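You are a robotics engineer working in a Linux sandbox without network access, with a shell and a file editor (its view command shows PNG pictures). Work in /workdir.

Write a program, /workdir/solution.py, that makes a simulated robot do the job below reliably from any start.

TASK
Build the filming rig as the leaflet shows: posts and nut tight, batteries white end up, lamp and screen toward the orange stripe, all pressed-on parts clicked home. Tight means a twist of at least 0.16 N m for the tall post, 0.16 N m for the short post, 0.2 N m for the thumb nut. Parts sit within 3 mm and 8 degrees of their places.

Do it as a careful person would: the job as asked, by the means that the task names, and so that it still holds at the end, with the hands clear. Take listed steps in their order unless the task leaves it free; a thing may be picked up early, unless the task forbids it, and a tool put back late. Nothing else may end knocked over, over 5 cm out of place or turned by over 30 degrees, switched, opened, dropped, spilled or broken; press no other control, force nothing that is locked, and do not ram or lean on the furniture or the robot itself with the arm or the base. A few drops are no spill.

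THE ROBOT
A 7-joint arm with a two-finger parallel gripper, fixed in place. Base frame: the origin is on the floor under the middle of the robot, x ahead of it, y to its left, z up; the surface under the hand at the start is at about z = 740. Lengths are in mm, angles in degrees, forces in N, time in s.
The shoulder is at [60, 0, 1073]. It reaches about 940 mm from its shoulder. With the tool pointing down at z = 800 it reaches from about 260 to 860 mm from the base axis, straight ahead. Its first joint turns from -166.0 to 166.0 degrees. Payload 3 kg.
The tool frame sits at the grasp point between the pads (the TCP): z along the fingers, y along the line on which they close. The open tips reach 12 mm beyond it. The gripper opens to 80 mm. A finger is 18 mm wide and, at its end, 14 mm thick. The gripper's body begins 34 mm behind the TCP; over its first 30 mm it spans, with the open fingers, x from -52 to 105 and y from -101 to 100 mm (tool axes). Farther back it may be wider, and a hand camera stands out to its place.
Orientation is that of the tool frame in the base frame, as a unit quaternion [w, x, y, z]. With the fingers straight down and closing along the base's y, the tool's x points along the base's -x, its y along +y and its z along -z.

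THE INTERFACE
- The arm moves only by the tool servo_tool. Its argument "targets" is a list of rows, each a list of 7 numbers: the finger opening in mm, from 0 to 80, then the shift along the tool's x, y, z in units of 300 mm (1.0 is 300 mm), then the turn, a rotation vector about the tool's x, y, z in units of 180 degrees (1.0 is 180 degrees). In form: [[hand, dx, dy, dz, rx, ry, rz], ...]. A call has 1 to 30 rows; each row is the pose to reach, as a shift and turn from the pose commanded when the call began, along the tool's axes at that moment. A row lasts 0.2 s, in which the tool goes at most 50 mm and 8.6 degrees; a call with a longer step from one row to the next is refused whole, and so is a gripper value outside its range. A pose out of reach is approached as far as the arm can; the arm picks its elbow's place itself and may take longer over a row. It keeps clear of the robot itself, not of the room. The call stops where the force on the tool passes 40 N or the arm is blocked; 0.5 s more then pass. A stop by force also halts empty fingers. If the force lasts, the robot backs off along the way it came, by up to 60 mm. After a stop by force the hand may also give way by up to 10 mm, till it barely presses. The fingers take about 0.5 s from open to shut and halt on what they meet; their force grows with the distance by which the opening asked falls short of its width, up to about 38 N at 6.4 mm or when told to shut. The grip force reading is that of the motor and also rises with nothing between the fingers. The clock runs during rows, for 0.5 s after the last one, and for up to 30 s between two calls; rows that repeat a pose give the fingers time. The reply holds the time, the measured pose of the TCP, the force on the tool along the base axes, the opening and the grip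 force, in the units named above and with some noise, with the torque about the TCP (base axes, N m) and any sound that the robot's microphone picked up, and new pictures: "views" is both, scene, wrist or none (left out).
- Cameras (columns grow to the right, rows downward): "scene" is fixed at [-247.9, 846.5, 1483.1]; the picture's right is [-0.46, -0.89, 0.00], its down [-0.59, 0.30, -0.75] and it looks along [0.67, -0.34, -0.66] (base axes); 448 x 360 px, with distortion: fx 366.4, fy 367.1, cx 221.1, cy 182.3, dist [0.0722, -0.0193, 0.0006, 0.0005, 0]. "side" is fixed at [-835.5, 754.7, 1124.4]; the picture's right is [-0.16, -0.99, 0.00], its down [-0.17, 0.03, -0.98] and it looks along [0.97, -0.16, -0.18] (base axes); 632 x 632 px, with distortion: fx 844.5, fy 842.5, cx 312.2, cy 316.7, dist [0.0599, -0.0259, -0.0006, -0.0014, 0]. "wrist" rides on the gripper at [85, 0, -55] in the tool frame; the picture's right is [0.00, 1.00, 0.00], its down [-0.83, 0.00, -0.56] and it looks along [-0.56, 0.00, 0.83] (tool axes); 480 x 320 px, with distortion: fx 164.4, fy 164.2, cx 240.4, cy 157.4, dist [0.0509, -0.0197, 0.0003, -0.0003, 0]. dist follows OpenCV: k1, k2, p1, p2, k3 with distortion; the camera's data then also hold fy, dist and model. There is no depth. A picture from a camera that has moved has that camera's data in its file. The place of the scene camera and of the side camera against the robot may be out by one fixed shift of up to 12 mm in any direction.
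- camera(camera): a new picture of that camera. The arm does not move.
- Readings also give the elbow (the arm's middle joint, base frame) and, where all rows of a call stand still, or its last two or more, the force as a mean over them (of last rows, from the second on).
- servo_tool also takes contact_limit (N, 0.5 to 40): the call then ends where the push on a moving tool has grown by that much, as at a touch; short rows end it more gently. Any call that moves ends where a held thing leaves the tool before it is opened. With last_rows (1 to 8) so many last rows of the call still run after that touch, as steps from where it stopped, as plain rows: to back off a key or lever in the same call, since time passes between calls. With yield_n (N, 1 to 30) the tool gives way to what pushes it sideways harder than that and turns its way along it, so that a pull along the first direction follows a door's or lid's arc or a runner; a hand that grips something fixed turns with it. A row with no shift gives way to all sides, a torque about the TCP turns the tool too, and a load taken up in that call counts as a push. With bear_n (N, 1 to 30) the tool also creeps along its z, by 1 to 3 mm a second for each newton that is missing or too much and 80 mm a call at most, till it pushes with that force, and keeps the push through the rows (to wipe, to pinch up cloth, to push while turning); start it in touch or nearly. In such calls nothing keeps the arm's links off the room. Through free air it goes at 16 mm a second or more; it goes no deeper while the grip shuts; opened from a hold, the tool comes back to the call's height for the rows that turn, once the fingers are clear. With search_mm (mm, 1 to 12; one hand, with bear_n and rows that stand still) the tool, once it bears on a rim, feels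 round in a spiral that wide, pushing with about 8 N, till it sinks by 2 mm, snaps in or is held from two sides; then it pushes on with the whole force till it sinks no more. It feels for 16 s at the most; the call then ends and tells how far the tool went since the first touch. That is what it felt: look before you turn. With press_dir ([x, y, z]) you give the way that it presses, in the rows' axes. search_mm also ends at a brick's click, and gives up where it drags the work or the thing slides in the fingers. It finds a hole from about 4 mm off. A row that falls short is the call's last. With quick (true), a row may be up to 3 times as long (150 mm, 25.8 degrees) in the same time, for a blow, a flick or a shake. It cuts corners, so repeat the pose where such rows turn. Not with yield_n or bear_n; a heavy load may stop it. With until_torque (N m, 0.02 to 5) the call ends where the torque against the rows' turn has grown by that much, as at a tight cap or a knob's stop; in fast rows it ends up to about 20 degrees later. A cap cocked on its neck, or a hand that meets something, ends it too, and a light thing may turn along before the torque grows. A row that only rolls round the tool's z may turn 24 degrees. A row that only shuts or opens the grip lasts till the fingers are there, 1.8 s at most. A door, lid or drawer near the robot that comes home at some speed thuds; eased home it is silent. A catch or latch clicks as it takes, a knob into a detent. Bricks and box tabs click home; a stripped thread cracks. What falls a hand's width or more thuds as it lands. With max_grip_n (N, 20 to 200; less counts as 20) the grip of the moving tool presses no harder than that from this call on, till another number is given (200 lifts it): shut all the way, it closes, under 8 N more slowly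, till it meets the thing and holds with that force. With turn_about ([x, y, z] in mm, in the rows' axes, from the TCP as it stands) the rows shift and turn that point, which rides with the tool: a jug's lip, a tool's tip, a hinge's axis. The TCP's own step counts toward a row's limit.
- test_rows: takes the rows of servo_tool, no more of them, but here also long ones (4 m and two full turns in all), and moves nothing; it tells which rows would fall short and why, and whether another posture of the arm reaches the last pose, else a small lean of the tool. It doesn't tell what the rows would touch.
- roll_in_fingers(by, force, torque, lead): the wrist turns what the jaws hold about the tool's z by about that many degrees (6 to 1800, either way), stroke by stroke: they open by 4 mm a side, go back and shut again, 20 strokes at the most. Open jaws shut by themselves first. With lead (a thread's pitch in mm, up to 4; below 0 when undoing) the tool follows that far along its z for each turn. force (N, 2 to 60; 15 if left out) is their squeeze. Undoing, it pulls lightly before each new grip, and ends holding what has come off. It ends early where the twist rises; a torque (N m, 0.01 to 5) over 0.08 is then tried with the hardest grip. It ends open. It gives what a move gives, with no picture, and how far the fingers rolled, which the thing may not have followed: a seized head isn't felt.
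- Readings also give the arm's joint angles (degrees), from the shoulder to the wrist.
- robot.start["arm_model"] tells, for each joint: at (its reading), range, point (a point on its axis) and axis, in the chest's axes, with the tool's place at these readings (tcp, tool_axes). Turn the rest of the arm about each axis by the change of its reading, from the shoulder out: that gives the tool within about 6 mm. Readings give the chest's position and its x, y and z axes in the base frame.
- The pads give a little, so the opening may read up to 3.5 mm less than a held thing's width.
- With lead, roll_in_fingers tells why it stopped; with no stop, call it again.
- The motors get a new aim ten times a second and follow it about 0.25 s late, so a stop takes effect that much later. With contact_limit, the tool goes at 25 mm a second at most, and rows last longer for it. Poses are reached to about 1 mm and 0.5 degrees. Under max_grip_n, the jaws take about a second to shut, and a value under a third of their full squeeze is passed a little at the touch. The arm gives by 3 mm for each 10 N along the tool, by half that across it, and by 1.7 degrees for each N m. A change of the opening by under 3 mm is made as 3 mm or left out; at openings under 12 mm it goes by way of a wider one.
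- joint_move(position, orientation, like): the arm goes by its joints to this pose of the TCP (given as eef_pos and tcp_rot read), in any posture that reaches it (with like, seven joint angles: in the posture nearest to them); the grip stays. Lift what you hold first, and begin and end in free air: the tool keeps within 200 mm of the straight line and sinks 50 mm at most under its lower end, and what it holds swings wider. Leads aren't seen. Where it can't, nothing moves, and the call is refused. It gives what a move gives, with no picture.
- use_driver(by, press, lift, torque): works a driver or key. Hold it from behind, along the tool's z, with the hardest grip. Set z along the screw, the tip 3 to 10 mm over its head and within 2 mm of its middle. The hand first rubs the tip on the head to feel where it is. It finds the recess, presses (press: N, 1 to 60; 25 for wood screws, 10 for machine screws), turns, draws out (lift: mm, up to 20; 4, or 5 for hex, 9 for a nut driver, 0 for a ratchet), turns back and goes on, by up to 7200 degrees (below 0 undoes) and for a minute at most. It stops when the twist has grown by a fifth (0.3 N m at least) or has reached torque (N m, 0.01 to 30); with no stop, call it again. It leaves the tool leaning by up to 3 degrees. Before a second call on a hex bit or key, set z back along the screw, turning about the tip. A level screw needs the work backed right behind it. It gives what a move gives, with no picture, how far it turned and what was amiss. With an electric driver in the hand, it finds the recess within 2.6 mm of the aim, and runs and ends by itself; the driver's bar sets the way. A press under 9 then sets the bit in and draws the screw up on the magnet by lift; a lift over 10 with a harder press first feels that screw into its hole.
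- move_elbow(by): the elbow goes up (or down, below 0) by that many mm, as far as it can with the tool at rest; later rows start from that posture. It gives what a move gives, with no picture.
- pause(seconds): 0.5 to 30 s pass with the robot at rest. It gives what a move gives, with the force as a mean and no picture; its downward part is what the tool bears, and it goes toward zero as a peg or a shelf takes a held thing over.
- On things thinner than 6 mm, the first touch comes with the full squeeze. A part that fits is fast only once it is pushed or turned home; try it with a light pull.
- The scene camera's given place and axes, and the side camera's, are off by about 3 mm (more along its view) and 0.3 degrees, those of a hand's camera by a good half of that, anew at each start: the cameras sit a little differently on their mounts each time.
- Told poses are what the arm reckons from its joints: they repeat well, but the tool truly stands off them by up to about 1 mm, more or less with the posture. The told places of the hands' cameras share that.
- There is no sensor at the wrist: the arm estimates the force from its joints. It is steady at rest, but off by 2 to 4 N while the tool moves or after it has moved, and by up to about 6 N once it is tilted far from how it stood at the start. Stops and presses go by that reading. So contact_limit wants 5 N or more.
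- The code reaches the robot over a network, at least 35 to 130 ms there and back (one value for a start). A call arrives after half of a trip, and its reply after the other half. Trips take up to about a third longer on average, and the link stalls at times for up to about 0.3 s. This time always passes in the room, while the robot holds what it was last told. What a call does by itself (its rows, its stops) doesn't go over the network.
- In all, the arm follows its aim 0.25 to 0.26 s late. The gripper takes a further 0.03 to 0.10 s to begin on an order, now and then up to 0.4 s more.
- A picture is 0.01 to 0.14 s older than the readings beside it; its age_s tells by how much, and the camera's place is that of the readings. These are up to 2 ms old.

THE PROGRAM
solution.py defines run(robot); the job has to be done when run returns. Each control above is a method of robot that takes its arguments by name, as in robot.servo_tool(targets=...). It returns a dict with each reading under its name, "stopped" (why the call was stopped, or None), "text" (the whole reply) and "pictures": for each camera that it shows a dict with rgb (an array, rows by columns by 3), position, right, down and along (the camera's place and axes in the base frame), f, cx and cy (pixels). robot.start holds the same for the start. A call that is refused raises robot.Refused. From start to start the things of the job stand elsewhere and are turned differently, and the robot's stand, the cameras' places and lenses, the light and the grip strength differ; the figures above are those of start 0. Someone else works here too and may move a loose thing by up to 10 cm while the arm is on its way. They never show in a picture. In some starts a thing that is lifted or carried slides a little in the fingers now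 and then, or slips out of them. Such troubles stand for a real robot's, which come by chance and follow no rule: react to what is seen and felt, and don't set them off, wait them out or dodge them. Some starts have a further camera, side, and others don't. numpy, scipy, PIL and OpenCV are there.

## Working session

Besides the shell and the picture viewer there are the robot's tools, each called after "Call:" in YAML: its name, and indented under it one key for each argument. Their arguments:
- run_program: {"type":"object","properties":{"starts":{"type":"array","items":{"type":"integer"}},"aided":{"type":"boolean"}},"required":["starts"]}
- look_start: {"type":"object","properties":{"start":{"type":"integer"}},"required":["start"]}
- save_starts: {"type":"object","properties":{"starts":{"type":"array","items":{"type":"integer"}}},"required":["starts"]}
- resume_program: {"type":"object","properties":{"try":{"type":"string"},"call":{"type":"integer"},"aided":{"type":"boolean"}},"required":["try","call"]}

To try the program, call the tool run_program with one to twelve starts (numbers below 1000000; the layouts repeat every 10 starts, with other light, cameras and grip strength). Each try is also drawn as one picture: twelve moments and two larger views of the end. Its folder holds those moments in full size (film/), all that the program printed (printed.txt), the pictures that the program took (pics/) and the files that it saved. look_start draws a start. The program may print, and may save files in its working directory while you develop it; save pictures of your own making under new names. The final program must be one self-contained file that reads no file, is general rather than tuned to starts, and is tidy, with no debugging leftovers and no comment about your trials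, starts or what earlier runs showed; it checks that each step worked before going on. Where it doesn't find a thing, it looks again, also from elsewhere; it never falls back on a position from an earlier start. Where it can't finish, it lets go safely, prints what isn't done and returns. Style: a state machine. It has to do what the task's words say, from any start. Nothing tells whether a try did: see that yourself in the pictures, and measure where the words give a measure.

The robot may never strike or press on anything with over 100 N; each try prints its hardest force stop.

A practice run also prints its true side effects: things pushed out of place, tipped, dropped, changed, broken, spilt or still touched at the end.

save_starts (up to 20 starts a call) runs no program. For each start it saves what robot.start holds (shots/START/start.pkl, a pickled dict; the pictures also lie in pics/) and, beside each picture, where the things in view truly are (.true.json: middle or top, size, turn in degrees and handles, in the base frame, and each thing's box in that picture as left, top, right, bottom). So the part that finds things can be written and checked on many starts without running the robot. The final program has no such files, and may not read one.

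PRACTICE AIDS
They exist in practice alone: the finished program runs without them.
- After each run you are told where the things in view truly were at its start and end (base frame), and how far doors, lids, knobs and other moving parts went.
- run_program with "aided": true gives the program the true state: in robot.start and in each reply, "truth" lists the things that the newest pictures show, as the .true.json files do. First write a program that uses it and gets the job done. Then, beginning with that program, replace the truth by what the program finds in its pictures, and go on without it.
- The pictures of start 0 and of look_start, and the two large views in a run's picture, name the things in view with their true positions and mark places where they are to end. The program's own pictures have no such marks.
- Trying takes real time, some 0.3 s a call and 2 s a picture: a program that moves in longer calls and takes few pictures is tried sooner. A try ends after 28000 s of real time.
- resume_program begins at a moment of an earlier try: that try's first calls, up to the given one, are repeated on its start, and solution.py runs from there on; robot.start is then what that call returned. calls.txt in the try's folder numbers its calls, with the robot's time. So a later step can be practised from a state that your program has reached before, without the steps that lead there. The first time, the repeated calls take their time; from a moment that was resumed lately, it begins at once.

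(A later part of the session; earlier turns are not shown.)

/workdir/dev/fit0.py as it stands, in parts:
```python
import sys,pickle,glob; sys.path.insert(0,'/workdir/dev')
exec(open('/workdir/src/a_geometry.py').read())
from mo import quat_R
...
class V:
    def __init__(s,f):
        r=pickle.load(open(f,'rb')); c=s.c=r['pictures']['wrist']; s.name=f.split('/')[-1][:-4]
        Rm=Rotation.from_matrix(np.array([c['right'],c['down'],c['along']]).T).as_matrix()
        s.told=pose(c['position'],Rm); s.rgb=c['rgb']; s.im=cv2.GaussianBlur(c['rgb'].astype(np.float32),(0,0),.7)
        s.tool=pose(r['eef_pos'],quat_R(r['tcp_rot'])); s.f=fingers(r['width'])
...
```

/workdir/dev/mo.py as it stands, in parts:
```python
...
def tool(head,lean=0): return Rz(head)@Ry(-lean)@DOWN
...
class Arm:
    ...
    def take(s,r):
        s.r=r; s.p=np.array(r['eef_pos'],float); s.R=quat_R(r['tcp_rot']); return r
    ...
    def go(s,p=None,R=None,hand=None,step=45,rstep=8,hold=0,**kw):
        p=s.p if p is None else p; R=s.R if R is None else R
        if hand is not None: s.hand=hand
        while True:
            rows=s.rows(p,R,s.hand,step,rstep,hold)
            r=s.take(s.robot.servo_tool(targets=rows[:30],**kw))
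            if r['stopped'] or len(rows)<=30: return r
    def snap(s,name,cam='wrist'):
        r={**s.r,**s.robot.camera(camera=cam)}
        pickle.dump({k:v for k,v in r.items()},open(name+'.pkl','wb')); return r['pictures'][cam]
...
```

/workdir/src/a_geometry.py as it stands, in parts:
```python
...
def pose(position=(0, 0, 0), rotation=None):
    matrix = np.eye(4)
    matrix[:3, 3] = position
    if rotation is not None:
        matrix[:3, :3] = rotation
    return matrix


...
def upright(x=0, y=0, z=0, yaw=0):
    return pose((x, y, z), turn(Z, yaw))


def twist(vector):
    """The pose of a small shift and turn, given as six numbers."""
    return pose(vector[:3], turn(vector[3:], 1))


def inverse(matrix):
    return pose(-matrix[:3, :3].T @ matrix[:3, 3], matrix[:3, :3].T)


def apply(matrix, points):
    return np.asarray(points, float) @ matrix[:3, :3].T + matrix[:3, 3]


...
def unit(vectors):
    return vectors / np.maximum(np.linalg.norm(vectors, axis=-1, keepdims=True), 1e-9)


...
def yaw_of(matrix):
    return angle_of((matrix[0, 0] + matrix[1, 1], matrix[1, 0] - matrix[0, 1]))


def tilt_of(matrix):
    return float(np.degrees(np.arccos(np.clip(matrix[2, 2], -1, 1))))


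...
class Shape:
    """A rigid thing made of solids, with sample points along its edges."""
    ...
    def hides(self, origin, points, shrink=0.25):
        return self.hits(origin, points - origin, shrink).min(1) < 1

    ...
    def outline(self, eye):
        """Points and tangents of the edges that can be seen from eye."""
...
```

View /workdir/pics/m.png

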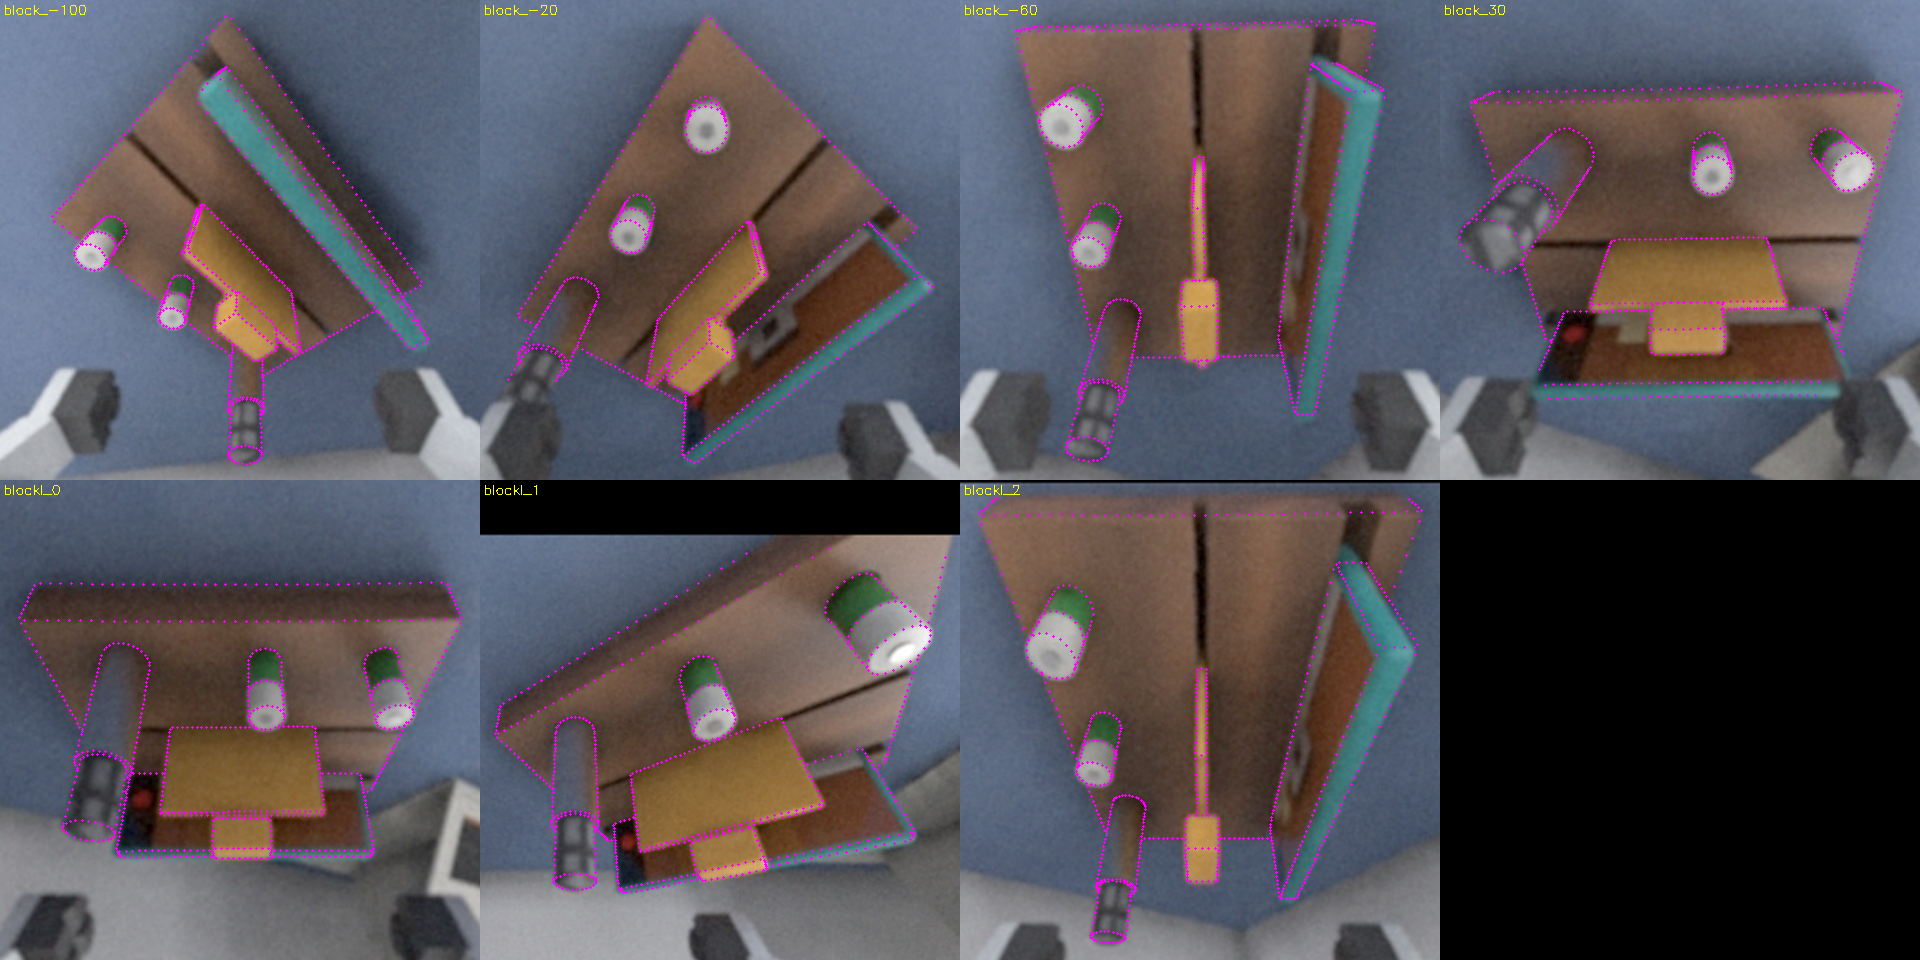

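```bash
cd /workdir; cat >> dev/mo.py <<'E'
SKIP=('time','eef_pos','tcp_rot','contact_force','moment','width','gripper_force','joint angles','elbow','chest position','chest axes',"joints allow a turn about the tool's z of")
class Dev(Arm):
    def st(s,tag=''):
        r=s.r; ex=[l for l in r['text'].split('\n') if l.split(':')[0] not in SKIP]
        print('#%d'%s.robot._n,tag,'t',r['time'],r['eef_pos'],'F',r['contact_force'],'M',r['moment'],'w',r['width'],r['gripper_force'],'j7',r['joint angles'][6],ex or '',(r['stopped'] or '')[:150])
    def over(s,p,R,z,hand=None):
        if s.p[2]<z-2: s.go([s.p[0],s.p[1],z])
        s.go([p[0],p[1],z],R,hand)
    def pick(s,p,R,w,z=900,**kw):
        s.over(p,R,z,w); s.go(np.array(p)+[0,0,8],R); s.go(p,R,step=10); s.go(p,R,hand=0,hold=3,**kw); s.st('grip')
    def bear(s,n,rows=5,**kw):
        s.take(s.robot.servo_tool(targets=[[s.hand,0,0,0,0,0,0]]*rows,bear_n=n,**kw)); s.st('bear %s %s'%(n,kw))
    def call(s,name,**kw):
        s.take(getattr(s.robot,name)(**kw)); s.st(name+str(kw))
    def truth(s,*names):
        r=s.robot.camera(camera='scene'); r2=s.robot.camera(camera='wrist')
        print('  truth',{t['name']:(t['centre'],t['yaw'],t['tilt'],t['foot_top_z']) for t in r['truth']+r2['truth'] if t['name'] in names})
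E
cat > solution.py <<'E'
import sys,os,time; sys.path.insert(0,'/workdir/dev')
from mo import *
def run(robot):
    a=Dev(robot)
    a.pick([603,363,789],tool(-16),44)
    a.go(a.p+[0,0,45]); a.snap('held'); a.st()
    a.go([670.5,285.5,834]); a.go([670.5,285.5,818],step=10,hold=1); a.st('above'); a.snap('above')
    a.go([670.5,285.5,795],contact_limit=6); a.st('touch')
    a.bear(10,search_mm=4); a.truth('tall post','rig plate')
    a.call('roll_in_fingers',by=360,force=15,torque=0.25,lead=1.5); a.truth('tall post','rig plate')
    a.call('roll_in_fingers',by=1800,force=15,torque=0.25,lead=1.5); a.truth('tall post','rig plate')
    a.call('roll_in_fingers',by=720,force=15,torque=0.25,lead=1.5); a.truth('tall post','rig plate')
E
```

```text
(no output)
```

Call:
run_program:
  starts: [7]
  aided: true

```text
start 7: the program ran to its end; ended at 109 s after 22 calls; force stops 0; side effects: none; picture: runs/009_start7/film.png
truly, at the start (base frame, mm): rig plate middle [660.0, 150.0, 757.0], turned -90.0 degrees; phone cradle middle [604.0, 525.0, 788.0], turned -86.0 degrees; smartphone middle [804.0, -194.0, 781.0], turned -59.0 degrees; microphone middle [751.0, -285.0, 795.0], turned -59.0 degrees; lamp filter middle [763.0, -219.0, 790.0], turned -59.0 degrees; battery middle [694.0, -191.0, 770.0], turned -59.0 degrees; battery middle [720.0, -233.0, 770.0], turned -59.0 degrees; tall post middle [602.0, 363.0, 776.0], turned 99.0 degrees; short post middle [386.0, 18.0, 764.0], turned 84.0 degrees; thumb nut middle [475.0, 265.0, 749.0], turned 78.0 degrees; video lamp middle [675.0, 383.0, 777.0], turned -106.0 degrees; battery cover middle [497.0, 347.0, 749.0], turned -123.0 degrees; top clamp middle [542.0, 236.0, 751.0], turned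 -107.0 degrees; microphone holder middle [536.0, -109.0, 762.0], turned -85.0 degrees; windscreen middle [410.0, -151.0, 762.0], turned -70.0 degrees; parts block middle [763.0, -219.0, 752.0], turned -59.0 degrees
truly, at the end (base frame, mm): rig plate middle [659.0, 151.0, 757.0], turned -90.0 degrees; phone cradle middle [604.0, 525.0, 788.0], turned -86.0 degrees; smartphone middle [804.0, -194.0, 781.0], turned -59.0 degrees; microphone middle [751.0, -285.0, 795.0], turned -59.0 degrees; lamp filter middle [763.0, -219.0, 790.0], turned -59.0 degrees; battery middle [694.0, -191.0, 770.0], turned -59.0 degrees; battery middle [720.0, -233.0, 770.0], turned -59.0 degrees; tall post middle [668.0, 286.0, 788.0], turned 99.0 degrees; short post middle [386.0, 18.0, 764.0], turned 84.0 degrees; thumb nut middle [475.0, 265.0, 749.0], turned 78.0 degrees; video lamp middle [675.0, 383.0, 777.0], turned -106.0 degrees; battery cover middle [497.0, 347.0, 749.0], turned -123.0 degrees; top clamp middle [542.0, 236.0, 751.0], turned -107.0 degrees; microphone holder middle [536.0, -109.0, 762.0], turned -85.0 degrees; windscreen middle [410.0, -151.0, 762.0], turned -70.0 degrees; leaflet middle [859.0, 162.0, 873.0], turned -92.0 degrees
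, -0.4] M [-0.05, 0.07, -0.08] w 25.5 33.7 j7 54.7  
#9 above t 9.7 [670.9, 286.1, 818.2] F [-1.2, 0.7, -1.1] M [0.03, -0.24, 0.06] w 25.5 34.3 j7 45.5  
#11 touch t 11.1 [669.4, 285.3, 809.9] F [-3.4, -4.3, 0.3] M [-0.09, 0.23, -0.15] w 25.5 34.4 j7 45.6 ["stopped in row 1: the force on the tool changed by as much as was asked; the commanded pose now lies on the row's line, as far along as the tool got"] stopped in row 1: the force on the tool changed by as much as was asked; the commanded pose now lies on the row's line, as far along as the tool got
#12 bear 10 {'search_mm': 4} t 13.9 [669.2, 284.7, 803.6] F [0.1, -1.0, -1.2] M [0.04, -0.03, 0.05] w 25.5 33.8 j7 45.6 ['mean force: [-2.84, -2.35, 5.5]', 'the tool went since the first touch: [-0.9, -0.9, -7.0]', 'stopped in row 5: it sank and bears again, or is held from two sides; the commanded pose is now the measured one'] stopped in row 5: it sank and bears again, or is held from two sides; the commanded pose is now the measured one
  truth {'rig plate': ([659.0, 150.0, 757.0], -90.0, 0, [740.0, 774.0]), 'tall post': ([669.0, 286.0, 791.0], 98.0, 0, [755.0, 828.0])}
#15 roll_in_fingers{'by': 360, 'force': 15, 'torque': 0.25, 'lead': 1.5} t 40.4 [669.3, 284.7, 803.0] F [-0.5, -0.9, -1.1] M [0.01, -0.11, 0.2] w 39.5 0.1 j7 44.1 ['mean force: [-0.57, -0.87, -1.08]', 'fingers rolled: 360.0', 'strokes: 3'] 
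  truth {'rig plate': ([659.0, 150.0, 757.0], -90.0, 0, [740.0, 774.0]), 'tall post': ([669.0, 286.0, 790.0], 98.0, 0, [754.0, 827.0])}
#18 roll_in_fingers{'by': 1800, 'force': 15, 'torque': 0.25, 'lead': 1.5} t 96.8 [668.6, 285.1, 801.6] F [-1.4, -1.1, -0.5] M [0.05, -0.06, 0.02] w 40.7 0.1 j7 -12.3 ['mean force: [-1.38, -1.05, -0.69]', 'fingers rolled: 701.0', 'strokes: 6', 'stopped: the twist at the wrist rose to the torque asked for'] the twist at the wrist rose to the torque asked for
  truth {'rig plate': ([659.0, 151.0, 757.0], -90.0, 0, [740.0, 774.0]), 'tall post': ([668.0, 286.0, 788.0], 99.0, 0, [751.0, 824.0])}
#21 roll_in_fingers{'by': 720, 'force': 15, 'torque': 0.25, 'lead': 1.5} t 108.2 [668.3, 284.7, 801.7] F [-1.3, 0.2, -0.6] M [-0.04, 0.02, 0.03] w 39.5 0.1 j7 -9.0 ['mean force: [-1.42, 0.06, -0.52]', 'fingers rolled: 2.0', 'strokes: 2', 'stopped: the twist at the wrist rose to the torque asked for'] the twist at the wrist rose to the torque asked for
  truth {'rig plate': ([659.0, 151.0, 757.0], -90.0, 0, [740.0, 774.0]), 'tall post': ([668.0, 286.0, 788.0], 99.0, 0, [751.0, 824.0])}
```

```bash
cd /workdir/dev; for g in 1.6 2.2; do sed "s/s.im=cv2.GaussianBlur(c\['rgb'\].astype(np.float32),(0,0),.7)/s.im=cv2.GaussianBlur(((c['rgb']\/150.)**$g*150\/$g**.5).astype(np.float32),(0,0),.7)/" fit0.py > fitg.py; sed 's/fit0/fitg/' f1.py > f1g.py; echo gamma $g; python3 f1g.py | sed 's/([0-9.]*)//g' | awk 'NF>8' ; done
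```

```text
gamma 1.6
rms 0.31 n 2529 | x=660.07 y=150.46 z=740.60 yaw=-90.19 sx=135.19 sy=10.61 sh=12.06 sd=6.44 cy=-21.42 bw=11.84 bh=10.09 st=7.79 l=328.69 w=119.51 ch=21.16 so=59.75 sz=-0.05 e0=1.27 e1=1.29 e2=-2.98 e3=-0.07 e4=0.00 e5=-0.08
rms 0.28 n 1542 | x=675.63 y=383.25 yaw=-105.68 w=83.40 h=75.33 f=-15.92 rf=-23.22 rw=7.05 rh=75.27 sill=8.38 d=14.82 hx=15.98 hy=8.20 pw=69.82 p0=8.51 p1=71.30
rms 0.29 n 940 | x=604.52 y=524.88 yaw=-86.48 w=43.46 f=-35.05 bh=12.02 bf=28.80 h=83.63 lw=43.09 l0=14.97 l1=19.18 lh=23.12 pd=5.71 ph=95.17 py=32.30 s=12.95 sy=-18.83
rms 0.26 n 323 | x=542.57 y=235.45 yaw=-107.31 w=35.49 f=-13.69 lo=8.54 h=22.15 lw=35.48 l0=-13.58 l1=-9.44 d=7.01 hy=5.10
rms 0.34 n 159 | x=497.82 y=347.16 yaw=-123.36 l=59.35 w=23.30 h=17.85
rms 0.38 n 149 | x=386.03 y=18.12 d=26.55 h=33.01 sd=12.07 sh=47.01
rms 0.47 n 160 | x=603.27 y=363.10 d=24.91 h=58.45 sd=10.45 sh=72.70
rms 0.37 n 96 | x=476.17 y=264.97 d=24.76 h=17.59
rms 0.25 n 135 | x=409.81 y=-151.01 d=37.74 h=38.48
rms 0.27 n 214 | x=536.29 y=-109.03 d=31.82 h=45.19 i=23.15
gamma 2.2
rms 0.31 n 2366 | x=660.22 y=150.34 z=740.52 yaw=-90.20 sx=135.09 sy=10.46 sh=12.39 sd=5.86 cy=-21.54 bw=11.80 bh=10.36 st=7.43 l=329.01 w=119.47 ch=21.19 so=59.73 sz=0.04 e0=1.23 e1=1.23 e2=-3.04 e3=-0.09 e4=0.02 e5=-0.06
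rms 0.27 n 1348 | x=675.73 y=383.17 yaw=-105.70 w=83.56 h=75.45 f=-15.86 rf=-23.54 rw=7.28 rh=74.51 sill=8.79 d=15.40 hx=15.99 hy=8.09 pw=69.33 p0=8.87 p1=70.87
rms 0.30 n 805 | x=604.60 y=524.85 yaw=-86.43 w=43.95 f=-35.19 bh=12.27 bf=28.74 h=83.89 lw=43.62 l0=14.96 l1=18.89 lh=23.13 pd=5.75 ph=95.23 py=32.30 s=13.53 sy=-18.96
rms 0.24 n 257 | x=542.65 y=235.41 yaw=-107.20 w=35.66 f=-13.83 lo=8.30 h=22.27 lw=35.67 l0=-13.67 l1=-9.17 d=7.60 hy=5.01
rms 0.35 n 150 | x=497.94 y=347.22 yaw=-123.41 l=59.25 w=23.16 h=17.81
rms 0.37 n 131 | x=385.98 y=18.09 d=27.02 h=33.07 sd=12.13 sh=47.22
rms 0.48 n 152 | x=603.18 y=363.13 d=24.67 h=58.46 sd=10.69 sh=72.38
rms 0.37 n 81 | x=475.87 y=264.77 d=24.50 h=18.14
rms 0.26 n 105 | x=409.83 y=-151.03 d=38.03 h=38.49
rms 0.27 n 215 | x=536.29 y=-109.02 d=31.68 h=45.18 i=23.44
```

```bash
cd /workdir; cat > src/b_parts.py <<'E'


# ---------------------------------------------------------------- the parts
# A part's frame lies at the middle of its foot; its front (stripe, screen, lip) faces -y.

PLATE_TOP = 11.2
BOSS = (0, -21.5)
LAMP_STUD, MIC_STUD = (-135, 10.5), (135, 10.5)

BATTERY = Shape(rod(14, (0, 36), "green"), rod(14, (36, 49), "white"), spacing=2)
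SHAPES = {
    "plate": Shape(box(329.2, (-52.6, 59.8), (3, PLATE_TOP)), box(329, (-59.8, -52.6), (3, PLATE_TOP), "orange"),
                   rod(6.3, (PLATE_TOP, 23.4), "steel", LAMP_STUD), rod(6.3, (PLATE_TOP, 23.4), "steel", MIC_STUD),
                   box(12, (-27.5, -15.5), (PLATE_TOP, 21.7), "steel"), rod(6.3, (21.7, 33), "steel", BOSS)),
    "block": Shape(box(170, 130, (0, 23.8), "wood"), box(168, 4, (23.8, 23.8), facing=(0, 0, 1))),
    "tall post": Shape(rod(25.6, (0, 58.6), "mirror"), rod(11.5, (58.6, 72.6), "steel"), spacing=2),
    "short post": Shape(rod(26.4, (0, 33.2), "red"), rod(12, (33.2, 47.4), "steel"), spacing=2),
    "nut": Shape(rod(24.7, (0, 18.2), "gold"), spacing=2),
    "cradle": Shape(box(44, (-35.4, 36), (0, 12.2)), box(44, (28.7, 36), (12.2, 83.8)),
                    box(43.6, (15, 19), (12.2, 23.2), "orange"), rod(5.8, (83.8, 95.3), "steel", (0, 32.3)),
                    box(13.4, (-25.7, -12.3), (12.2, 12.2), facing=(0, 0, 1))),
    "lamp": Shape(box(83.7, (-15.9, 24), (0, 75.2)), box(69.6, (-23.6, -15.9), (0, 8.5)),
                  box((34.8, 41.85), (-23.6, -15.9), (0, 75)), box((-41.85, -34.8), (-23.6, -15.9), (0, 75)),
                  box(69.4, (-15.9, -15.9), (8.8, 71), "white", (0, -1, 0)),
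                  rod(15.2, (75.2, 75.2), at=(16, 8), facing=(0, 0, 1)),
                  rod(15.2, (75.2, 75.2), at=(-16, 8), facing=(0, 0, 1))),
    "holder": Shape(rod(31.8, (0, 45.1), "white"), rod(23.3, (45.1, 45.1), "grey", facing=(0, 0, 1)), spacing=2),
    "left battery": BATTERY,
    "right battery": BATTERY,
    "filter": Shape(box(76, 3.2, (0, 68), "amber"), box(25.5, 3.2, (68, 73.4), "amber"),
                    box(25.5, 12, (73.4, 88), "amber")),
    "cover": Shape(box(59.5, 23.4, (0, 17.8), "grey"), spacing=2),
    "phone": Shape(box(146, 8.2, (0, 70.5), "teal"), box(140, (-4.1, -4.1), (3, 67.5), "screen", (0, -1, 0))),
    "microphone": Shape(rod(19.8, (0, 72), "mirror"), rod(16, (72, 98.2), "grey"), spacing=2),
    "windscreen": Shape(rod(38, (0, 38.5)), rod(27, (38.5, 43.5)), spacing=2),
    "clamp": Shape(box(35.7, 27.8, (8.3, 22.2)), box(35.6, (-13.8, -9.3), (0, 8.3), "orange"),
                   box(35.7, (9.8, 13.9), (0, 8.3)), rod(7.4, (22.2, 22.2), at=(0, 5.1), facing=(0, 0, 1)), spacing=2),
}

# Where the parts of the parts block stand in it.
IN_BLOCK = {"left battery": upright(-60, -45, 6), "right battery": upright(-10, -45, 6),
            "microphone": upright(50, -45, 6), "filter": upright(0, 0, 6), "phone": upright(0, 48, 6)}
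E
cat > src/c_vision.py <<'E'


# ---------------------------------------------------------------- fitting shapes to pictures

ON_TABLE = (15, 15, 0, 0, 0, 15)


def gripper_shape(opening):
    half = opening / 2
    fingers = [box(width, sorted((side * (half + inner), side * (half + outer))), height)
               for side in (1, -1) for width, inner, outer, height in ((22, -2, 16, (-10, 14)), (24, 3, 26, (-36, -10)))]
    return Shape(*fingers, box(42, 206, (-110, -33)), spacing=200)


def quaternion_matrix(wxyz):
    return Rotation.from_quat(np.roll(wxyz, -1)).as_matrix()


def tool_pose(reading):
    return pose(reading["eef_pos"], quaternion_matrix(reading["tcp_rot"]))


class View:
    """A picture of the hand camera. mount corrects the camera's told place."""

    def __init__(self, reading, mount):
        picture = reading["pictures"]["wrist"]
        axes = np.array([picture["right"], picture["down"], picture["along"]], float).T
        self.told = pose(picture["position"], Rotation.from_matrix(axes).as_matrix())
        self.mount = mount
        self.tool = tool_pose(reading)
        self.lens = np.array([[picture["f"], 0, picture["cx"]], [0, picture.get("fy", picture["f"]), picture["cy"]],
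                              [0, 0, 1]])
        self.distortion = np.array(picture.get("dist", np.zeros(5)), float)
        self.light = cv2.GaussianBlur((np.asarray(picture["rgb"], np.float32) / 255) ** 2, (0, 0), 0.7)
        self.height, self.width = self.light.shape[:2]
        self.blockers = [(gripper_shape(reading["width"]), self.tool)]

    @property
    def camera(self):
        return self.told @ self.mount

    def pixels(self, seen):
        """The pixels of points given in the camera's frame."""
        x, y = np.clip(seen[:, :2] / np.maximum(seen[:, 2:], 1), -2, 2).T
        k1, k2, p1, p2, k3 = self.distortion
        r = x * x + y * y
        scale = 1 + r * (k1 + r * (k2 + r * k3))
        bent = np.c_[x * scale + 2 * p1 * x * y + p2 * (r + 2 * x * x), y * scale + p1 * (r + 2 * y * y) + 2 * p2 * x * y]
        return bent * np.diag(self.lens)[:2] + self.lens[:2, 2]

    def project(self, points, blockers=(), border=5):
        """The pixels of points in the base frame, and which of them are in sight."""
        camera = self.camera
        seen = apply(inverse(camera), points)
        pixels = self.pixels(seen)
        visible = (seen[:, 2] > 20) & (np.hypot(seen[:, 0], seen[:, 1]) < 1.7 * seen[:, 2])
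        visible &= np.all((pixels > border) & (pixels < (self.width - 1 - border, self.height - 1 - border)), axis=1)
        for shape, place in (*self.blockers, *blockers):
            if visible.any():
                back = inverse(place)
                visible[visible] = ~shape.hides(apply(back, camera[:3, 3]), apply(back, points[visible]))
        return pixels, visible

    def rays(self, pixels):
        flat = cv2.undistortPoints(np.asarray(pixels, float).reshape(-1, 1, 2), self.lens, self.distortion)
        return unit(np.c_[flat.reshape(-1, 2), np.ones(len(flat))] @ self.camera[:3, :3].T)

    def sample(self, image, pixels, method=cv2.INTER_LINEAR):
        """The image's values at a two-dimensional array of pixels."""
        pixels = pixels.astype(np.float32)
        return cv2.remap(image, pixels[..., 0], pixels[..., 1], method, borderMode=cv2.BORDER_REPLICATE)

    def match_edges(self, shape, place, reach, blockers=()):
        """Looks, up to reach pixels to each side, for the picture's edge at each visible edge point.

        Gives the points, how the edge moves with each (pixels per mm), the offsets found and their weights.
        """
        camera = self.camera
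        points, tangents, clear = shape.outline(apply(inverse(place), camera[:3, 3]))
        points, tangents = apply(place, points[clear]), tangents[clear] @ place[:3, :3].T
        pixels, visible = self.project(points, blockers)
        if visible.sum() < 3:
            return np.zeros((0, 3)), np.zeros((0, 3)), np.zeros(0), np.zeros(0)
        points, tangents, pixels = points[visible], tangents[visible], pixels[visible]
        back = inverse(camera)
        slopes = np.stack([self.pixels(apply(back, points + 0.1 * axis)) - pixels for axis in (X, Y, Z)], 2) * 10
        along = np.einsum("nij,nj->ni", slopes, tangents)
        density = np.clip(np.linalg.norm(along, axis=1) * shape.spacing / 2, 0, 1)
        along = unit(along)
        across = along[:, ::-1] * (-1, 1)
        steps = np.arange(-reach - 1, reach + 1.01, 0.5)
        line = pixels[:, None] + across[:, None] * steps[:, None]
        profile = np.mean([self.sample(self.light, line + along[:, None] * k, cv2.INTER_CUBIC) for k in (-1, 0, 1)], 0)
        slope = np.linalg.norm(profile[:, 2:] - profile[:, :-2], axis=2)
        contrast = np.linalg.norm(np.sqrt(np.abs(profile[:, 2:])) - np.sqrt(np.abs(profile[:, :-2])), axis=2) * 255
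        peaks = (slope[:, 1:-1] >= slope[:, :-2]) & (slope[:, 1:-1] > slope[:, 2:])
        merit = peaks * np.sqrt(contrast[:, 1:-1]) * np.exp(-(steps[2:-2] / reach) ** 2)
        rows, best = np.arange(len(points)), merit.argmax(1) + 1
        before, top, after = (slope[rows, best + k] for k in (-1, 0, 1))
        offsets = steps[best + 1] + 0.25 * np.clip((before - after) / np.minimum(before - 2 * top + after, -1e-9), -1, 1)
        strength = (merit.max(1) > 0) * np.clip((contrast[rows, best] - 4) / 10, 0, 1)
        return points, np.einsum("ni,nij->nj", across, slopes), offsets, np.c_[strength * density, density]


def twist_slopes(points, slopes, frame):
    """How far the edges move for a small shift and turn of their points in frame."""
    slopes, points = slopes @ frame[:3, :3], apply(inverse(frame), points)
    return np.c_[slopes, np.radians(np.cross(points, slopes))]


def robust_solve(slopes, offsets, weights, freedom, start, scale):
    """Least squares that ignores outliers, with a prior of width freedom about -start."""
    prior = np.diag(1 / np.maximum(freedom, 1e-5) ** 2)
    step = np.zeros(len(freedom))
    for round_ in range(6):
        trusted = weights / (1 + ((offsets - slopes @ step) / (scale * (3 if round_ == 0 else 1))) ** 2)
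        normal = slopes.T @ (slopes * trusted[:, None]) + prior
        step = np.linalg.solve(normal, slopes.T @ (trusted * offsets) - prior @ start)
    return step, np.sqrt(np.diag(np.linalg.inv(normal)))


@dataclass
class Fit:
    place: np.ndarray
    support: float  # the share of the visible edges that the pictures confirm
    seen: float  # how many edge points were in sight
    doubt: np.ndarray  # the uncertainty left in each of the six freedoms


def fit_shape(shape, place, views, freedom=ON_TABLE, blockers=(), reaches=(5, 3, 2, 1.5), frame=None):
    """Moves a shape, within freedom (shifts and turns in frame), until its edges lie on those of the pictures."""
    frame = place if frame is None else frame
    inside, total = inverse(frame) @ place, np.zeros(6)
    for reach in reaches:
        moved = frame @ twist(total)
        matches = [view.match_edges(shape, moved @ inside, reach, blockers) for view in views]
        matches = [match for match in matches if len(match[0])]
        if not matches:
            return Fit(place, 0, 0, np.array(freedom, float))
        points, slopes, offsets, weights = (np.concatenate(column) for column in zip(*matches))
        slopes = twist_slopes(points, slopes, pose(moved[:3, 3], frame[:3, :3]))
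        step, doubt = robust_solve(slopes, offsets, weights[:, 0], np.array(freedom, float), total, 0.3 * reach)
        total += step
    confirmed = np.abs(offsets - slopes @ step) < 0.8
    return Fit(frame @ twist(total) @ inside, weights[confirmed, 0].sum() / weights[:, 1].sum(), weights[:, 1].sum(), doubt)
E
cat > dev/lib.py <<'E'
import sys,pickle; sys.path.insert(0,'/workdir/dev')
for _f in ('a_geometry','b_parts','c_vision'): exec(open('/workdir/src/%s.py'%_f).read())
from mo import *
MOUNT=twist(np.array([1.23,1.23,-3.04,-.08,.02,-.07]))
def show(P): return '%s yaw %.1f tilt %.1f'%(P[:3,3].round(1),yaw_of(P),tilt_of(P))
class Dv(Dev):
    def view(s):
        r={**s.r,**s.robot.camera(camera='wrist')}; pickle.dump(r,open('v%03d.pkl'%s.robot._n,'wb')); return View(r,MOUNT)
    def locate(s,name,P,head,zs=None,freedom=ON_TABLE,at=None,spread=(0,60)):
        vs=[]; sh=SHAPES[name]; c=apply(P,[0,0,sh.high[2]] if at is None else at); z=zs or max(c[2]+45,860)
        for h in spread:
            if s.p[2]<z-2: s.go([s.p[0],s.p[1],z])
            R=tool(head+h); s.go([c[0]+20*np.cos(np.radians(head+h)),c[1]+20*np.sin(np.radians(head+h)),z],R,hold=2); vs.append(s.view())
        f=fit_shape(sh,P,vs,freedom); print('  fit',name,show(f.place),'sup %.2f n %d'%(f.support,f.seen)); return f.place
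    def inhand(s,name,G):
        v=s.view(); f=fit_shape(SHAPES[name],v.tool@G,[v],(3,.5,3,.5,6,.5),frame=v.tool); N=inverse(v.tool)@f.place
        D=N@inverse(G); print('  held',name,D[:3,3].round(1),Rotation.from_matrix(D[:3,:3]).as_rotvec(degrees=True).round(1),'sup %.2f n %d'%(f.support,f.seen),f.doubt.round(1)); return N
    @property
    def T(s): return pose(s.p,s.R)
    def grab(s,name,P,at,head,w,z=900,**kw):
        s.pick(apply(P,at),tool(head),w,z,**kw); G=inverse(s.T)@P; s.go(s.p+[0,0,30]); s.inhand(name,G); return G
    def put(s,G,P,above,z=900):
        T=P@inverse(G); s.over(T[:3,3],T[:3,:3],z); s.go(T[:3,3]+[0,0,above+10],T[:3,:3]); s.go(T[:3,3]+[0,0,above],T[:3,:3],step=10,hold=1); s.goal=T[:3,3]; print('  goal',s.goal.round(1))
    def down(s,by,limit=6):
        s.go(s.goal-[0,0,by],contact_limit=limit); s.st('touch')
    def release(s,w,up=40):
        s.go(hand=w,hold=2); s.go(s.p+[0,0,up])
E
sed -i "s/(r\['stopped'\] or '')\[:150\])/'')/; s/ex=\[l for l/ex=[l[:125] for l/" dev/mo.py
cat > solution.py <<'E'
exec(open('/workdir/dev/lib.py').read())
def run(robot):
    a=Dv(robot); a.go(a.p+[0,0,80],tool(0))
    PL=a.locate('plate',upright(659.5,151,740.5,-90),0,860,spread=(-40,0,40))
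    P=a.locate('short post',upright(386,18,740.5),0,830); G=a.grab('short post',P,[0,0,23],0,44,830)
    a.put(G,PL@upright(*MIC_STUD,PLATE_TOP,90),16); a.down(0); a.bear(10,search_mm=4)
    a.call('roll_in_fingers',by=1800,force=15,torque=0.25,lead=1.3); a.go(a.p+[0,0,100]); a.go(R=tool(0))
    PL=a.locate('plate',PL,0,860,spread=(-40,0,40))
    P=a.locate('cradle',upright(604,525,740.5,-86),4,880); G=a.grab('cradle',P,[0,32,72],yaw_of(P)+90,60,880)
    C=PL@upright(0,BOSS[1]+19,PLATE_TOP); a.put(G,C,26,940); a.down(2); a.bear(10,search_mm=3); a.release(60); a.truth('phone cradle','rig plate')
    C=a.locate('cradle',C,0,890,(5,5,5,3,3,5))
    P=a.locate('nut',upright(475,265,740.5),0,810); G=a.grab('nut',P,[0,0,15],0,44,820)
    a.put(G,PL@upright(*BOSS,PLATE_TOP+12.2,90),14,860); a.down(0); a.bear(10,search_mm=4);a.truth('thumb nut')
    a.call('roll_in_fingers',by=1800,force=15,torque=0.3,lead=1.3); a.truth('thumb nut','phone cradle','rig plate'); a.call('pause',seconds=0.5)
E
```

```text
(no output)
```

Call:
resume_program:
  try: "009_start7"
  call: 21
  aided: true

```text
start 7: the program ran to its end; ended at 307 s after 82 calls; force stops 1, the hardest at 40 N; side effects: none; picture: runs/010_start7/film.png
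truly, at the start (base frame, mm): rig plate middle [660.0, 150.0, 757.0], turned -90.0 degrees; phone cradle middle [604.0, 525.0, 788.0], turned -86.0 degrees; smartphone middle [804.0, -194.0, 781.0], turned -59.0 degrees; microphone middle [751.0, -285.0, 795.0], turned -59.0 degrees; lamp filter middle [763.0, -219.0, 790.0], turned -59.0 degrees; battery middle [694.0, -191.0, 770.0], turned -59.0 degrees; battery middle [720.0, -233.0, 770.0], turned -59.0 degrees; tall post middle [602.0, 363.0, 776.0], turned 99.0 degrees; short post middle [386.0, 18.0, 764.0], turned 84.0 degrees; thumb nut middle [475.0, 265.0, 749.0], turned 78.0 degrees; video lamp middle [675.0, 383.0, 777.0], turned -106.0 degrees; battery cover middle [497.0, 347.0, 749.0], turned -123.0 degrees; top clamp middle [542.0, 236.0, 751.0], turned -107.0 degrees; microphone holder middle [536.0, -109.0, 762.0], turned -85.0 degrees; windscreen middle [410.0, -151.0, 762.0], turned -70.0 degrees; parts block middle [763.0, -219.0, 752.0], turned -59.0 degrees
truly, at the end (base frame, mm): rig plate middle [663.0, 132.0, 757.0], turned -88.0 degrees; phone cradle middle [698.0, 130.0, 799.0], turned -122.0 degrees; smartphone middle [804.0, -194.0, 781.0], turned -59.0 degrees; microphone middle [751.0, -285.0, 795.0], turned -59.0 degrees; lamp filter middle [763.0, -219.0, 790.0], turned -59.0 degrees; battery middle [694.0, -191.0, 770.0], turned -59.0 degrees; battery middle [720.0, -233.0, 770.0], turned -59.0 degrees; tall post middle [669.0, 267.0, 788.0], turned 101.0 degrees; short post middle [678.0, -2.0, 776.0], turned -132.0 degrees; thumb nut middle [635.0, 156.0, 760.0], turned -45.0 degrees; video lamp middle [675.0, 383.0, 777.0], turned -106.0 degrees; battery cover middle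 [497.0, 347.0, 749.0], turned -123.0 degrees; top clamp middle [542.0, 236.0, 751.0], turned -107.0 degrees; microphone holder middle [536.0, -109.0, 762.0], turned -85.0 degrees; windscreen middle [410.0, -151.0, 762.0], turned -70.0 degrees; leaflet middle [859.0, 162.0, 873.0], turned -92.0 degrees
stopped in row 1: the force on the tool changed by as much as was asked; the commanded pose now lies on the row's line, as fa"] 
#51 bear 10 {'search_mm': 3} t 242.5 [689.8, 157.7, 827.8] F [-1.4, -0.3, 2.1] M [-0.09, -0.05, 0.06] w 43.7 34.1 j7 7.1 ['mean force: [0.26, -0.09, 6.3]', 'the tool went since the first touch: [-1.0, 4.7, -17.6]', 'stops so far: 1, the hardest at 40 N', 'stopped in row 5: it sank and bears again, or is held from two sides; the commanded pose is now the measured one'] 
  truth {'rig plate': ([663.0, 132.0, 757.0], -88.0, 0, [740.0, 774.0]), 'phone cradle': ([661.0, 157.0, 808.0], -89.0, 19, [751.0, 865.0])}
  fit cradle [655.5 156.9 756.5] yaw -85.9 tilt 4.4 sup 0.25 n 610
  fit nut [476.  264.7 740.5] yaw 0.0 tilt 0.0 sup 0.69 n 135
#69 grip t 261.2 [476.4, 264.6, 755.4] F [-1.6, 0.7, 1.7] M [0.21, -0.05, -0.08] w 23.6 34.2 j7 30.7 ['mean force: [-1.73, 0.62, 1.53]', 'stops so far: 1, the hardest at 40 N'] 
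  held nut [-1.4  0.4  0.6] [-0.1 -2.4  0. ] sup 0.89 n 38 [0.7 0.3 0.5 0.5 0.8 0.5]
  goal [639.  152.9 778.8]
#76 touch t 269.4 [639.8, 152.3, 792.9] F [-1.2, -0.9, 0.2] M [0.01, -0.09, -0.02] w 23.6 34.3 j7 12.0 ['stops so far: 1, the hardest at 40 N', "stopped in row 1: the force on the tool changed by as much as was asked; the commanded pose now lies on the row's line, as fa"] 
#77 bear 10 {'search_mm': 4} t 278.9 [633.6, 156.4, 786.0] F [-2.5, -0.4, 2.1] M [-0.13, -0.2, -0.03] w 23.6 34.0 j7 13.5 ['mean force: [-1.49, 0.47, 7.39]', 'the tool went since the first touch: [-5.8, 3.6, -6.5]', 'stops so far: 1, the hardest at 40 N', 'stopped in row 5: it sank and bears again, or is held from two sides; the commanded pose is now the measured one'] 
  truth {'thumb nut': ([633.0, 157.0, 780.0], 77.0, 3, [770.0, 790.0])}
#80 roll_in_fingers{'by': 1800, 'force': 15, 'torque': 0.3, 'lead': 1.3} t 306.2 [632.1, 158.6, 783.1] F [-1.7, -0.2, 1.3] M [0.07, -0.06, -0.02] w 0.0 0.0 j7 -35.9 ['mean force: [-1.77, -0.13, 1.24]', 'stops so far: 1, the hardest at 40 N', 'fingers rolled: 120.0', 'strokes: 2', 'stopped: the grip shut on nothing'] 
  truth {'rig plate': ([663.0, 132.0, 757.0], -88.0, 0, [740.0, 774.0]), 'phone cradle': ([698.0, 130.0, 799.0], -122.0, 0, [751.0, 846.0]), 'thumb nut': ([635.0, 156.0, 760.0], -45.0, 0, [751.0, 770.0])}
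#83 pause{'seconds': 0.5} t 307.4 [632.1, 158.6, 783.0] F [-1.6, -0.1, 1.2] M [0.06, -0.05, -0.03] w 0.0 0.1 j7 -35.9 ['mean force: [-1.79, -0.14, 1.24]', 'stops so far: 1, the hardest at 40 N']
```

```bash
cd /workdir; head -12 runs/010_start7/printed.txt | cut -c1-330; sed -n 30,52p runs/010_start7/calls.txt | tr '\n' ';'
```

```text
  fit plate [659.  151.  740.5] yaw -89.6 tilt 0.0 sup 0.68 n 852
  fit short post [385.9  18.  740.5] yaw 0.0 tilt 0.0 sup 0.66 n 219
#16 grip t 127.5 [385.6, 17.5, 763.4] F [-0.4, -0.5, 0.3] M [0.05, 0.02, -0.03] w 25.1 33.7 j7 6.6 ['mean force: [-0.38, -0.54, 0.55]'] 
  held short post [-1.6  0.3  0.5] [-0.2 -0.6 -0. ] sup 0.73 n 86 [0.5 0.1 0.4 0.3 0.6 0.5]
  goal [670.   15.6 774.6]
#23 touch t 135.2 [669.4, 14.7, 778.3] F [-1.2, -0.2, 0.2] M [-0.07, 0.01, 0.17] w 25.1 33.8 j7 4.8 ["stopped in row 1: the force on the tool changed by as much as was asked; the commanded pose now lies on the row's line, as fa"] 
#24 bear 10 {'search_mm': 4} t 139.1 [669.0, 14.7, 778.2] F [-0.8, -0.8, -0.7] M [-0.01, 0.03, 0.19] w 25.1 33.6 j7 4.9 ['mean force: [-2.94, -0.21, 6.68]', 'the tool went since the first touch: [-0.4, -0.1, 0.0]', 'stopped in row 5: it sank and bears again, or is held from two sides; the commanded pose is now the measured one']
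#25 roll_in_fingers{'by': 1800, 'force': 15, 'torque': 0.25, 'lead': 1.3} t 199.9 [669.3, 14.2, 776.4] F [-1.0, 0.2, -0.4] M [0.13, -0.03, -0.04] w 39.9 0.1 j7 113.3 ['mean force: [-1.19, 0.2, -0.4]', 'fingers rolled: 1030.0', 'strokes: 7'] 
  fit plate [660.1 153.1 740.5] yaw -89.8 tilt 0.0 sup 0.12 n 901
  fit cradle [604.7 525.1 740.5] yaw -86.6 tilt 0.0 sup 0.78 n 578
#43 grip t 222.9 [636.6, 526.5, 812.9] F [-0.8, -0.5, 2.7] M [0.23, 0.14, -0.01] w 43.7 34.2 j7 39.1 ['mean force: [-0.74, -0.37, 2.37]', 'stops so far: 1, the hardest at 40 N'] 
  held cradle [-0.6  0.3 -0.1] [ 0.   0.8 -0.7] sup 0.75 n 272 [0.5 0.1 0.3 0.2 0.5 0.2]
30 119.5 s camera;31 122.1 s servo_tool;32 122.2 s camera;33 124.4 s servo_tool;34 125.3 s servo_tool;35 126.1 s servo_tool;36 127.5 s servo_tool;37 128.4 s servo_tool;38 128.5 s camera;39 129.7 s servo_tool;40 131.6 s servo_tool;41 132.8 s servo_tool;42 133.8 s servo_tool;43 135.2 s servo_tool;44 139.1 s servo_tool;45 199.9 s roll_in_fingers;46 201.1 s servo_tool;47 204.5 s servo_tool;48 206.1 s servo_tool;49 206.1 s camera;50 206.9 s servo_tool;51 209.1 s servo_tool;52 209.2 s camera;
```

```bash
cd /workdir; sed -i "s/s.take(getattr(s.robot,name)(\*\*kw)); s.st(name+str(kw))/s.take(getattr(s.robot,name)(**kw)); s.st(name+str(kw)); s.hand=min(80,s.r['width']) if name=='roll_in_fingers' else s.hand/" dev/mo.py
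cat > solution.py <<'E'
exec(open('/workdir/dev/lib.py').read())
def run(robot):
    a=Dv(robot)
    a.call('roll_in_fingers',by=720,force=15,torque=0.25,lead=1.3); a.go(a.p+[0,0,100]); a.go(R=tool(0))
    PL=a.locate('plate',upright(659,151,740.5,-89.6),0,860,spread=(-40,0,40))
    P=a.locate('cradle',upright(604,525,740.5,-86),4,880); G=a.grab('cradle',P,[0,32,72],yaw_of(P)+90,60,880)
    C=PL@upright(0,BOSS[1]+19,PLATE_TOP); a.put(G,C,26,940); a.down(2); a.bear(10,search_mm=3); a.release(60); a.truth('phone cradle','rig plate')
    C=a.locate('cradle',C,0,890,(5,5,5,3,3,5))
    P=a.locate('nut',upright(475,265,740.5),0,810); G=a.grab('nut',P,[0,0,15],0,44,820)
    a.put(G,PL@upright(*BOSS,PLATE_TOP+12.2,90),14,860); a.down(0); a.bear(10,search_mm=4);a.truth('thumb nut')
    a.call('roll_in_fingers',by=1800,force=15,torque=0.3,lead=1.3); a.truth('thumb nut','phone cradle','rig plate'); a.call('pause',seconds=0.5)
E
```

```text
(no output)
```

Call:
resume_program:
  try: "010_start7"
  call: 45
  aided: true

```text
start 7: the program ran to its end; ended at 322 s after 58 calls; force stops 0; side effects: none; picture: runs/011_start7/film.png
truly, at the start (base frame, mm): rig plate middle [660.0, 150.0, 757.0], turned -90.0 degrees; phone cradle middle [604.0, 525.0, 788.0], turned -86.0 degrees; smartphone middle [804.0, -194.0, 781.0], turned -59.0 degrees; microphone middle [751.0, -285.0, 795.0], turned -59.0 degrees; lamp filter middle [763.0, -219.0, 790.0], turned -59.0 degrees; battery middle [694.0, -191.0, 770.0], turned -59.0 degrees; battery middle [720.0, -233.0, 770.0], turned -59.0 degrees; tall post middle [602.0, 363.0, 776.0], turned 99.0 degrees; short post middle [386.0, 18.0, 764.0], turned 84.0 degrees; thumb nut middle [475.0,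 265.0, 749.0], turned 78.0 degrees; video lamp middle [675.0, 383.0, 777.0], turned -106.0 degrees; battery cover middle [497.0, 347.0, 749.0], turned -123.0 degrees; top clamp middle [542.0, 236.0, 751.0], turned -107.0 degrees; microphone holder middle [536.0, -109.0, 762.0], turned -85.0 degrees; windscreen middle [410.0, -151.0, 762.0], turned -70.0 degrees; parts block middle [763.0, -219.0, 752.0], turned -59.0 degrees
truly, at the end (base frame, mm): rig plate middle [659.0, 150.0, 757.0], turned -90.0 degrees; phone cradle middle [657.0, 150.0, 799.0], turned -91.0 degrees; smartphone middle [804.0, -194.0, 781.0], turned -59.0 degrees; microphone middle [751.0, -285.0, 795.0], turned -59.0 degrees; lamp filter middle [763.0, -219.0, 790.0], turned -59.0 degrees; battery middle [694.0, -191.0, 770.0], turned -59.0 degrees; battery middle [720.0, -233.0, 770.0], turned -59.0 degrees; tall post middle [668.0, 286.0, 788.0], turned 99.0 degrees; short post middle [669.0, 16.0, 775.0], turned 86.0 degrees; thumb nut middle [630.0, 190.0, 760.0], turned 0.0 degrees; video lamp middle [675.0, 383.0, 777.0], turned -106.0 degrees; battery cover middle [497.0, 347.0, 749.0], turned -123.0 degrees; top clamp middle [542.0, 236.0, 751.0], turned -107.0 degrees; microphone holder middle [536.0, -109.0, 762.0], turned -85.0 degrees; windscreen middle [410.0, -151.0, 762.0], turned -70.0 degrees; leaflet middle [859.0, 162.0, 873.0], turned -92.0 degrees
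force: [-1.81, -1.0, 1.78]'] 
  held cradle [-0.7 -0.2  0.3] [ 0.   0.4 -0. ] sup 0.72 n 271 [0.5 0.1 0.3 0.2 0.5 0.2]
  goal [688.3 150.2 823.7]
#26 touch t 251.8 [688.6, 150.2, 823.7] F [-1.3, -1.4, 1.0] M [0.02, 0.0, 0.07] w 43.7 34.0 j7 16.2 ["stopped in row 1: the force on the tool changed by as much as was asked; the commanded pose now lies on the row's line, as fa"] 
#27 bear 10 {'search_mm': 3} t 260.6 [690.5, 150.2, 823.9] F [-0.7, 0.3, 0.0] M [0.0, 0.01, 0.0] w 43.7 33.8 j7 18.3 ['mean force: [-1.1, -1.35, 7.53]', 'the tool went since the first touch: [1.7, 0.0, 0.4]', 'stopped in row 5: it sank and bears again, or is held from two sides; the commanded pose is now the measured one'] 
  truth {'rig plate': ([659.0, 150.0, 757.0], -90.0, 0, [740.0, 774.0]), 'phone cradle': ([657.0, 150.0, 799.0], -91.0, 0, [751.0, 846.0])}
  fit cradle [657.5 150.6 750.9] yaw -91.0 tilt 0.3 sup 0.59 n 579
  fit nut [476.  264.5 740.5] yaw 0.0 tilt 0.0 sup 0.69 n 135
#45 grip t 279.0 [476.1, 265.1, 756.4] F [-0.5, 0.3, 0.0] M [-0.1, 0.11, -0.03] w 23.9 34.3 j7 40.5 ['mean force: [-0.51, 0.31, -0.07]'] 
  held nut [-1.7  0.6 -0.4] [-0.1 -2.2 -0. ] sup 0.78 n 37 [0.8 0.3 0.6 0.5 0.9 0.5]
  goal [637.4 151.4 779.8]
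#52 touch t 285.4 [640.8, 153.0, 799.7] F [-0.3, 1.1, 1.2] M [-0.25, -0.03, 0.01] w 23.9 34.2 j7 19.0 ["stopped in row 1: the force on the tool changed by as much as was asked; the commanded pose now lies on the row's line, as fa"] 
#53 bear 10 {'search_mm': 4} t 302.6 [638.0, 148.3, 790.0] F [-0.7, -0.1, 2.1] M [-0.03, -0.05, 0.13] w 23.9 34.2 j7 22.7 ['mean force: [-1.02, -0.49, 7.48]', 'the tool went since the first touch: [-3.2, -4.7, -9.5]', 'stopped in row 5: it sank and bears again, or is held from two sides; the commanded pose is now the measured one'] 
  truth {'thumb nut': ([639.0, 149.0, 784.0], 73.0, 3, [774.0, 795.0])}
#56 roll_in_fingers{'by': 1800, 'force': 15, 'torque': 0.3, 'lead': 1.3} t 320.7 [638.2, 148.8, 787.8] F [-1.0, -0.9, -0.4] M [-0.02, -0.04, 0.1] w 0.0 0.0 j7 18.1 ['mean force: [-0.98, -0.88, -0.34]', 'fingers rolled: 41.0', 'strokes: 1', 'stopped: the grip shut on nothing'] 
  truth {'rig plate': ([659.0, 150.0, 757.0], -90.0, 0, [740.0, 774.0]), 'phone cradle': ([657.0, 150.0, 799.0], -91.0, 0, [751.0, 846.0]), 'thumb nut': ([630.0, 190.0, 760.0], 0.0, 180, [751.0, 770.0])}
#59 pause{'seconds': 0.5} t 321.9 [638.3, 148.8, 787.8] F [-1.0, -0.9, -0.4] M [-0.02, -0.03, 0.1] w 0.0 0.0 j7 18.1 ['mean force: [-1.04, -0.86, -0.36]']
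```

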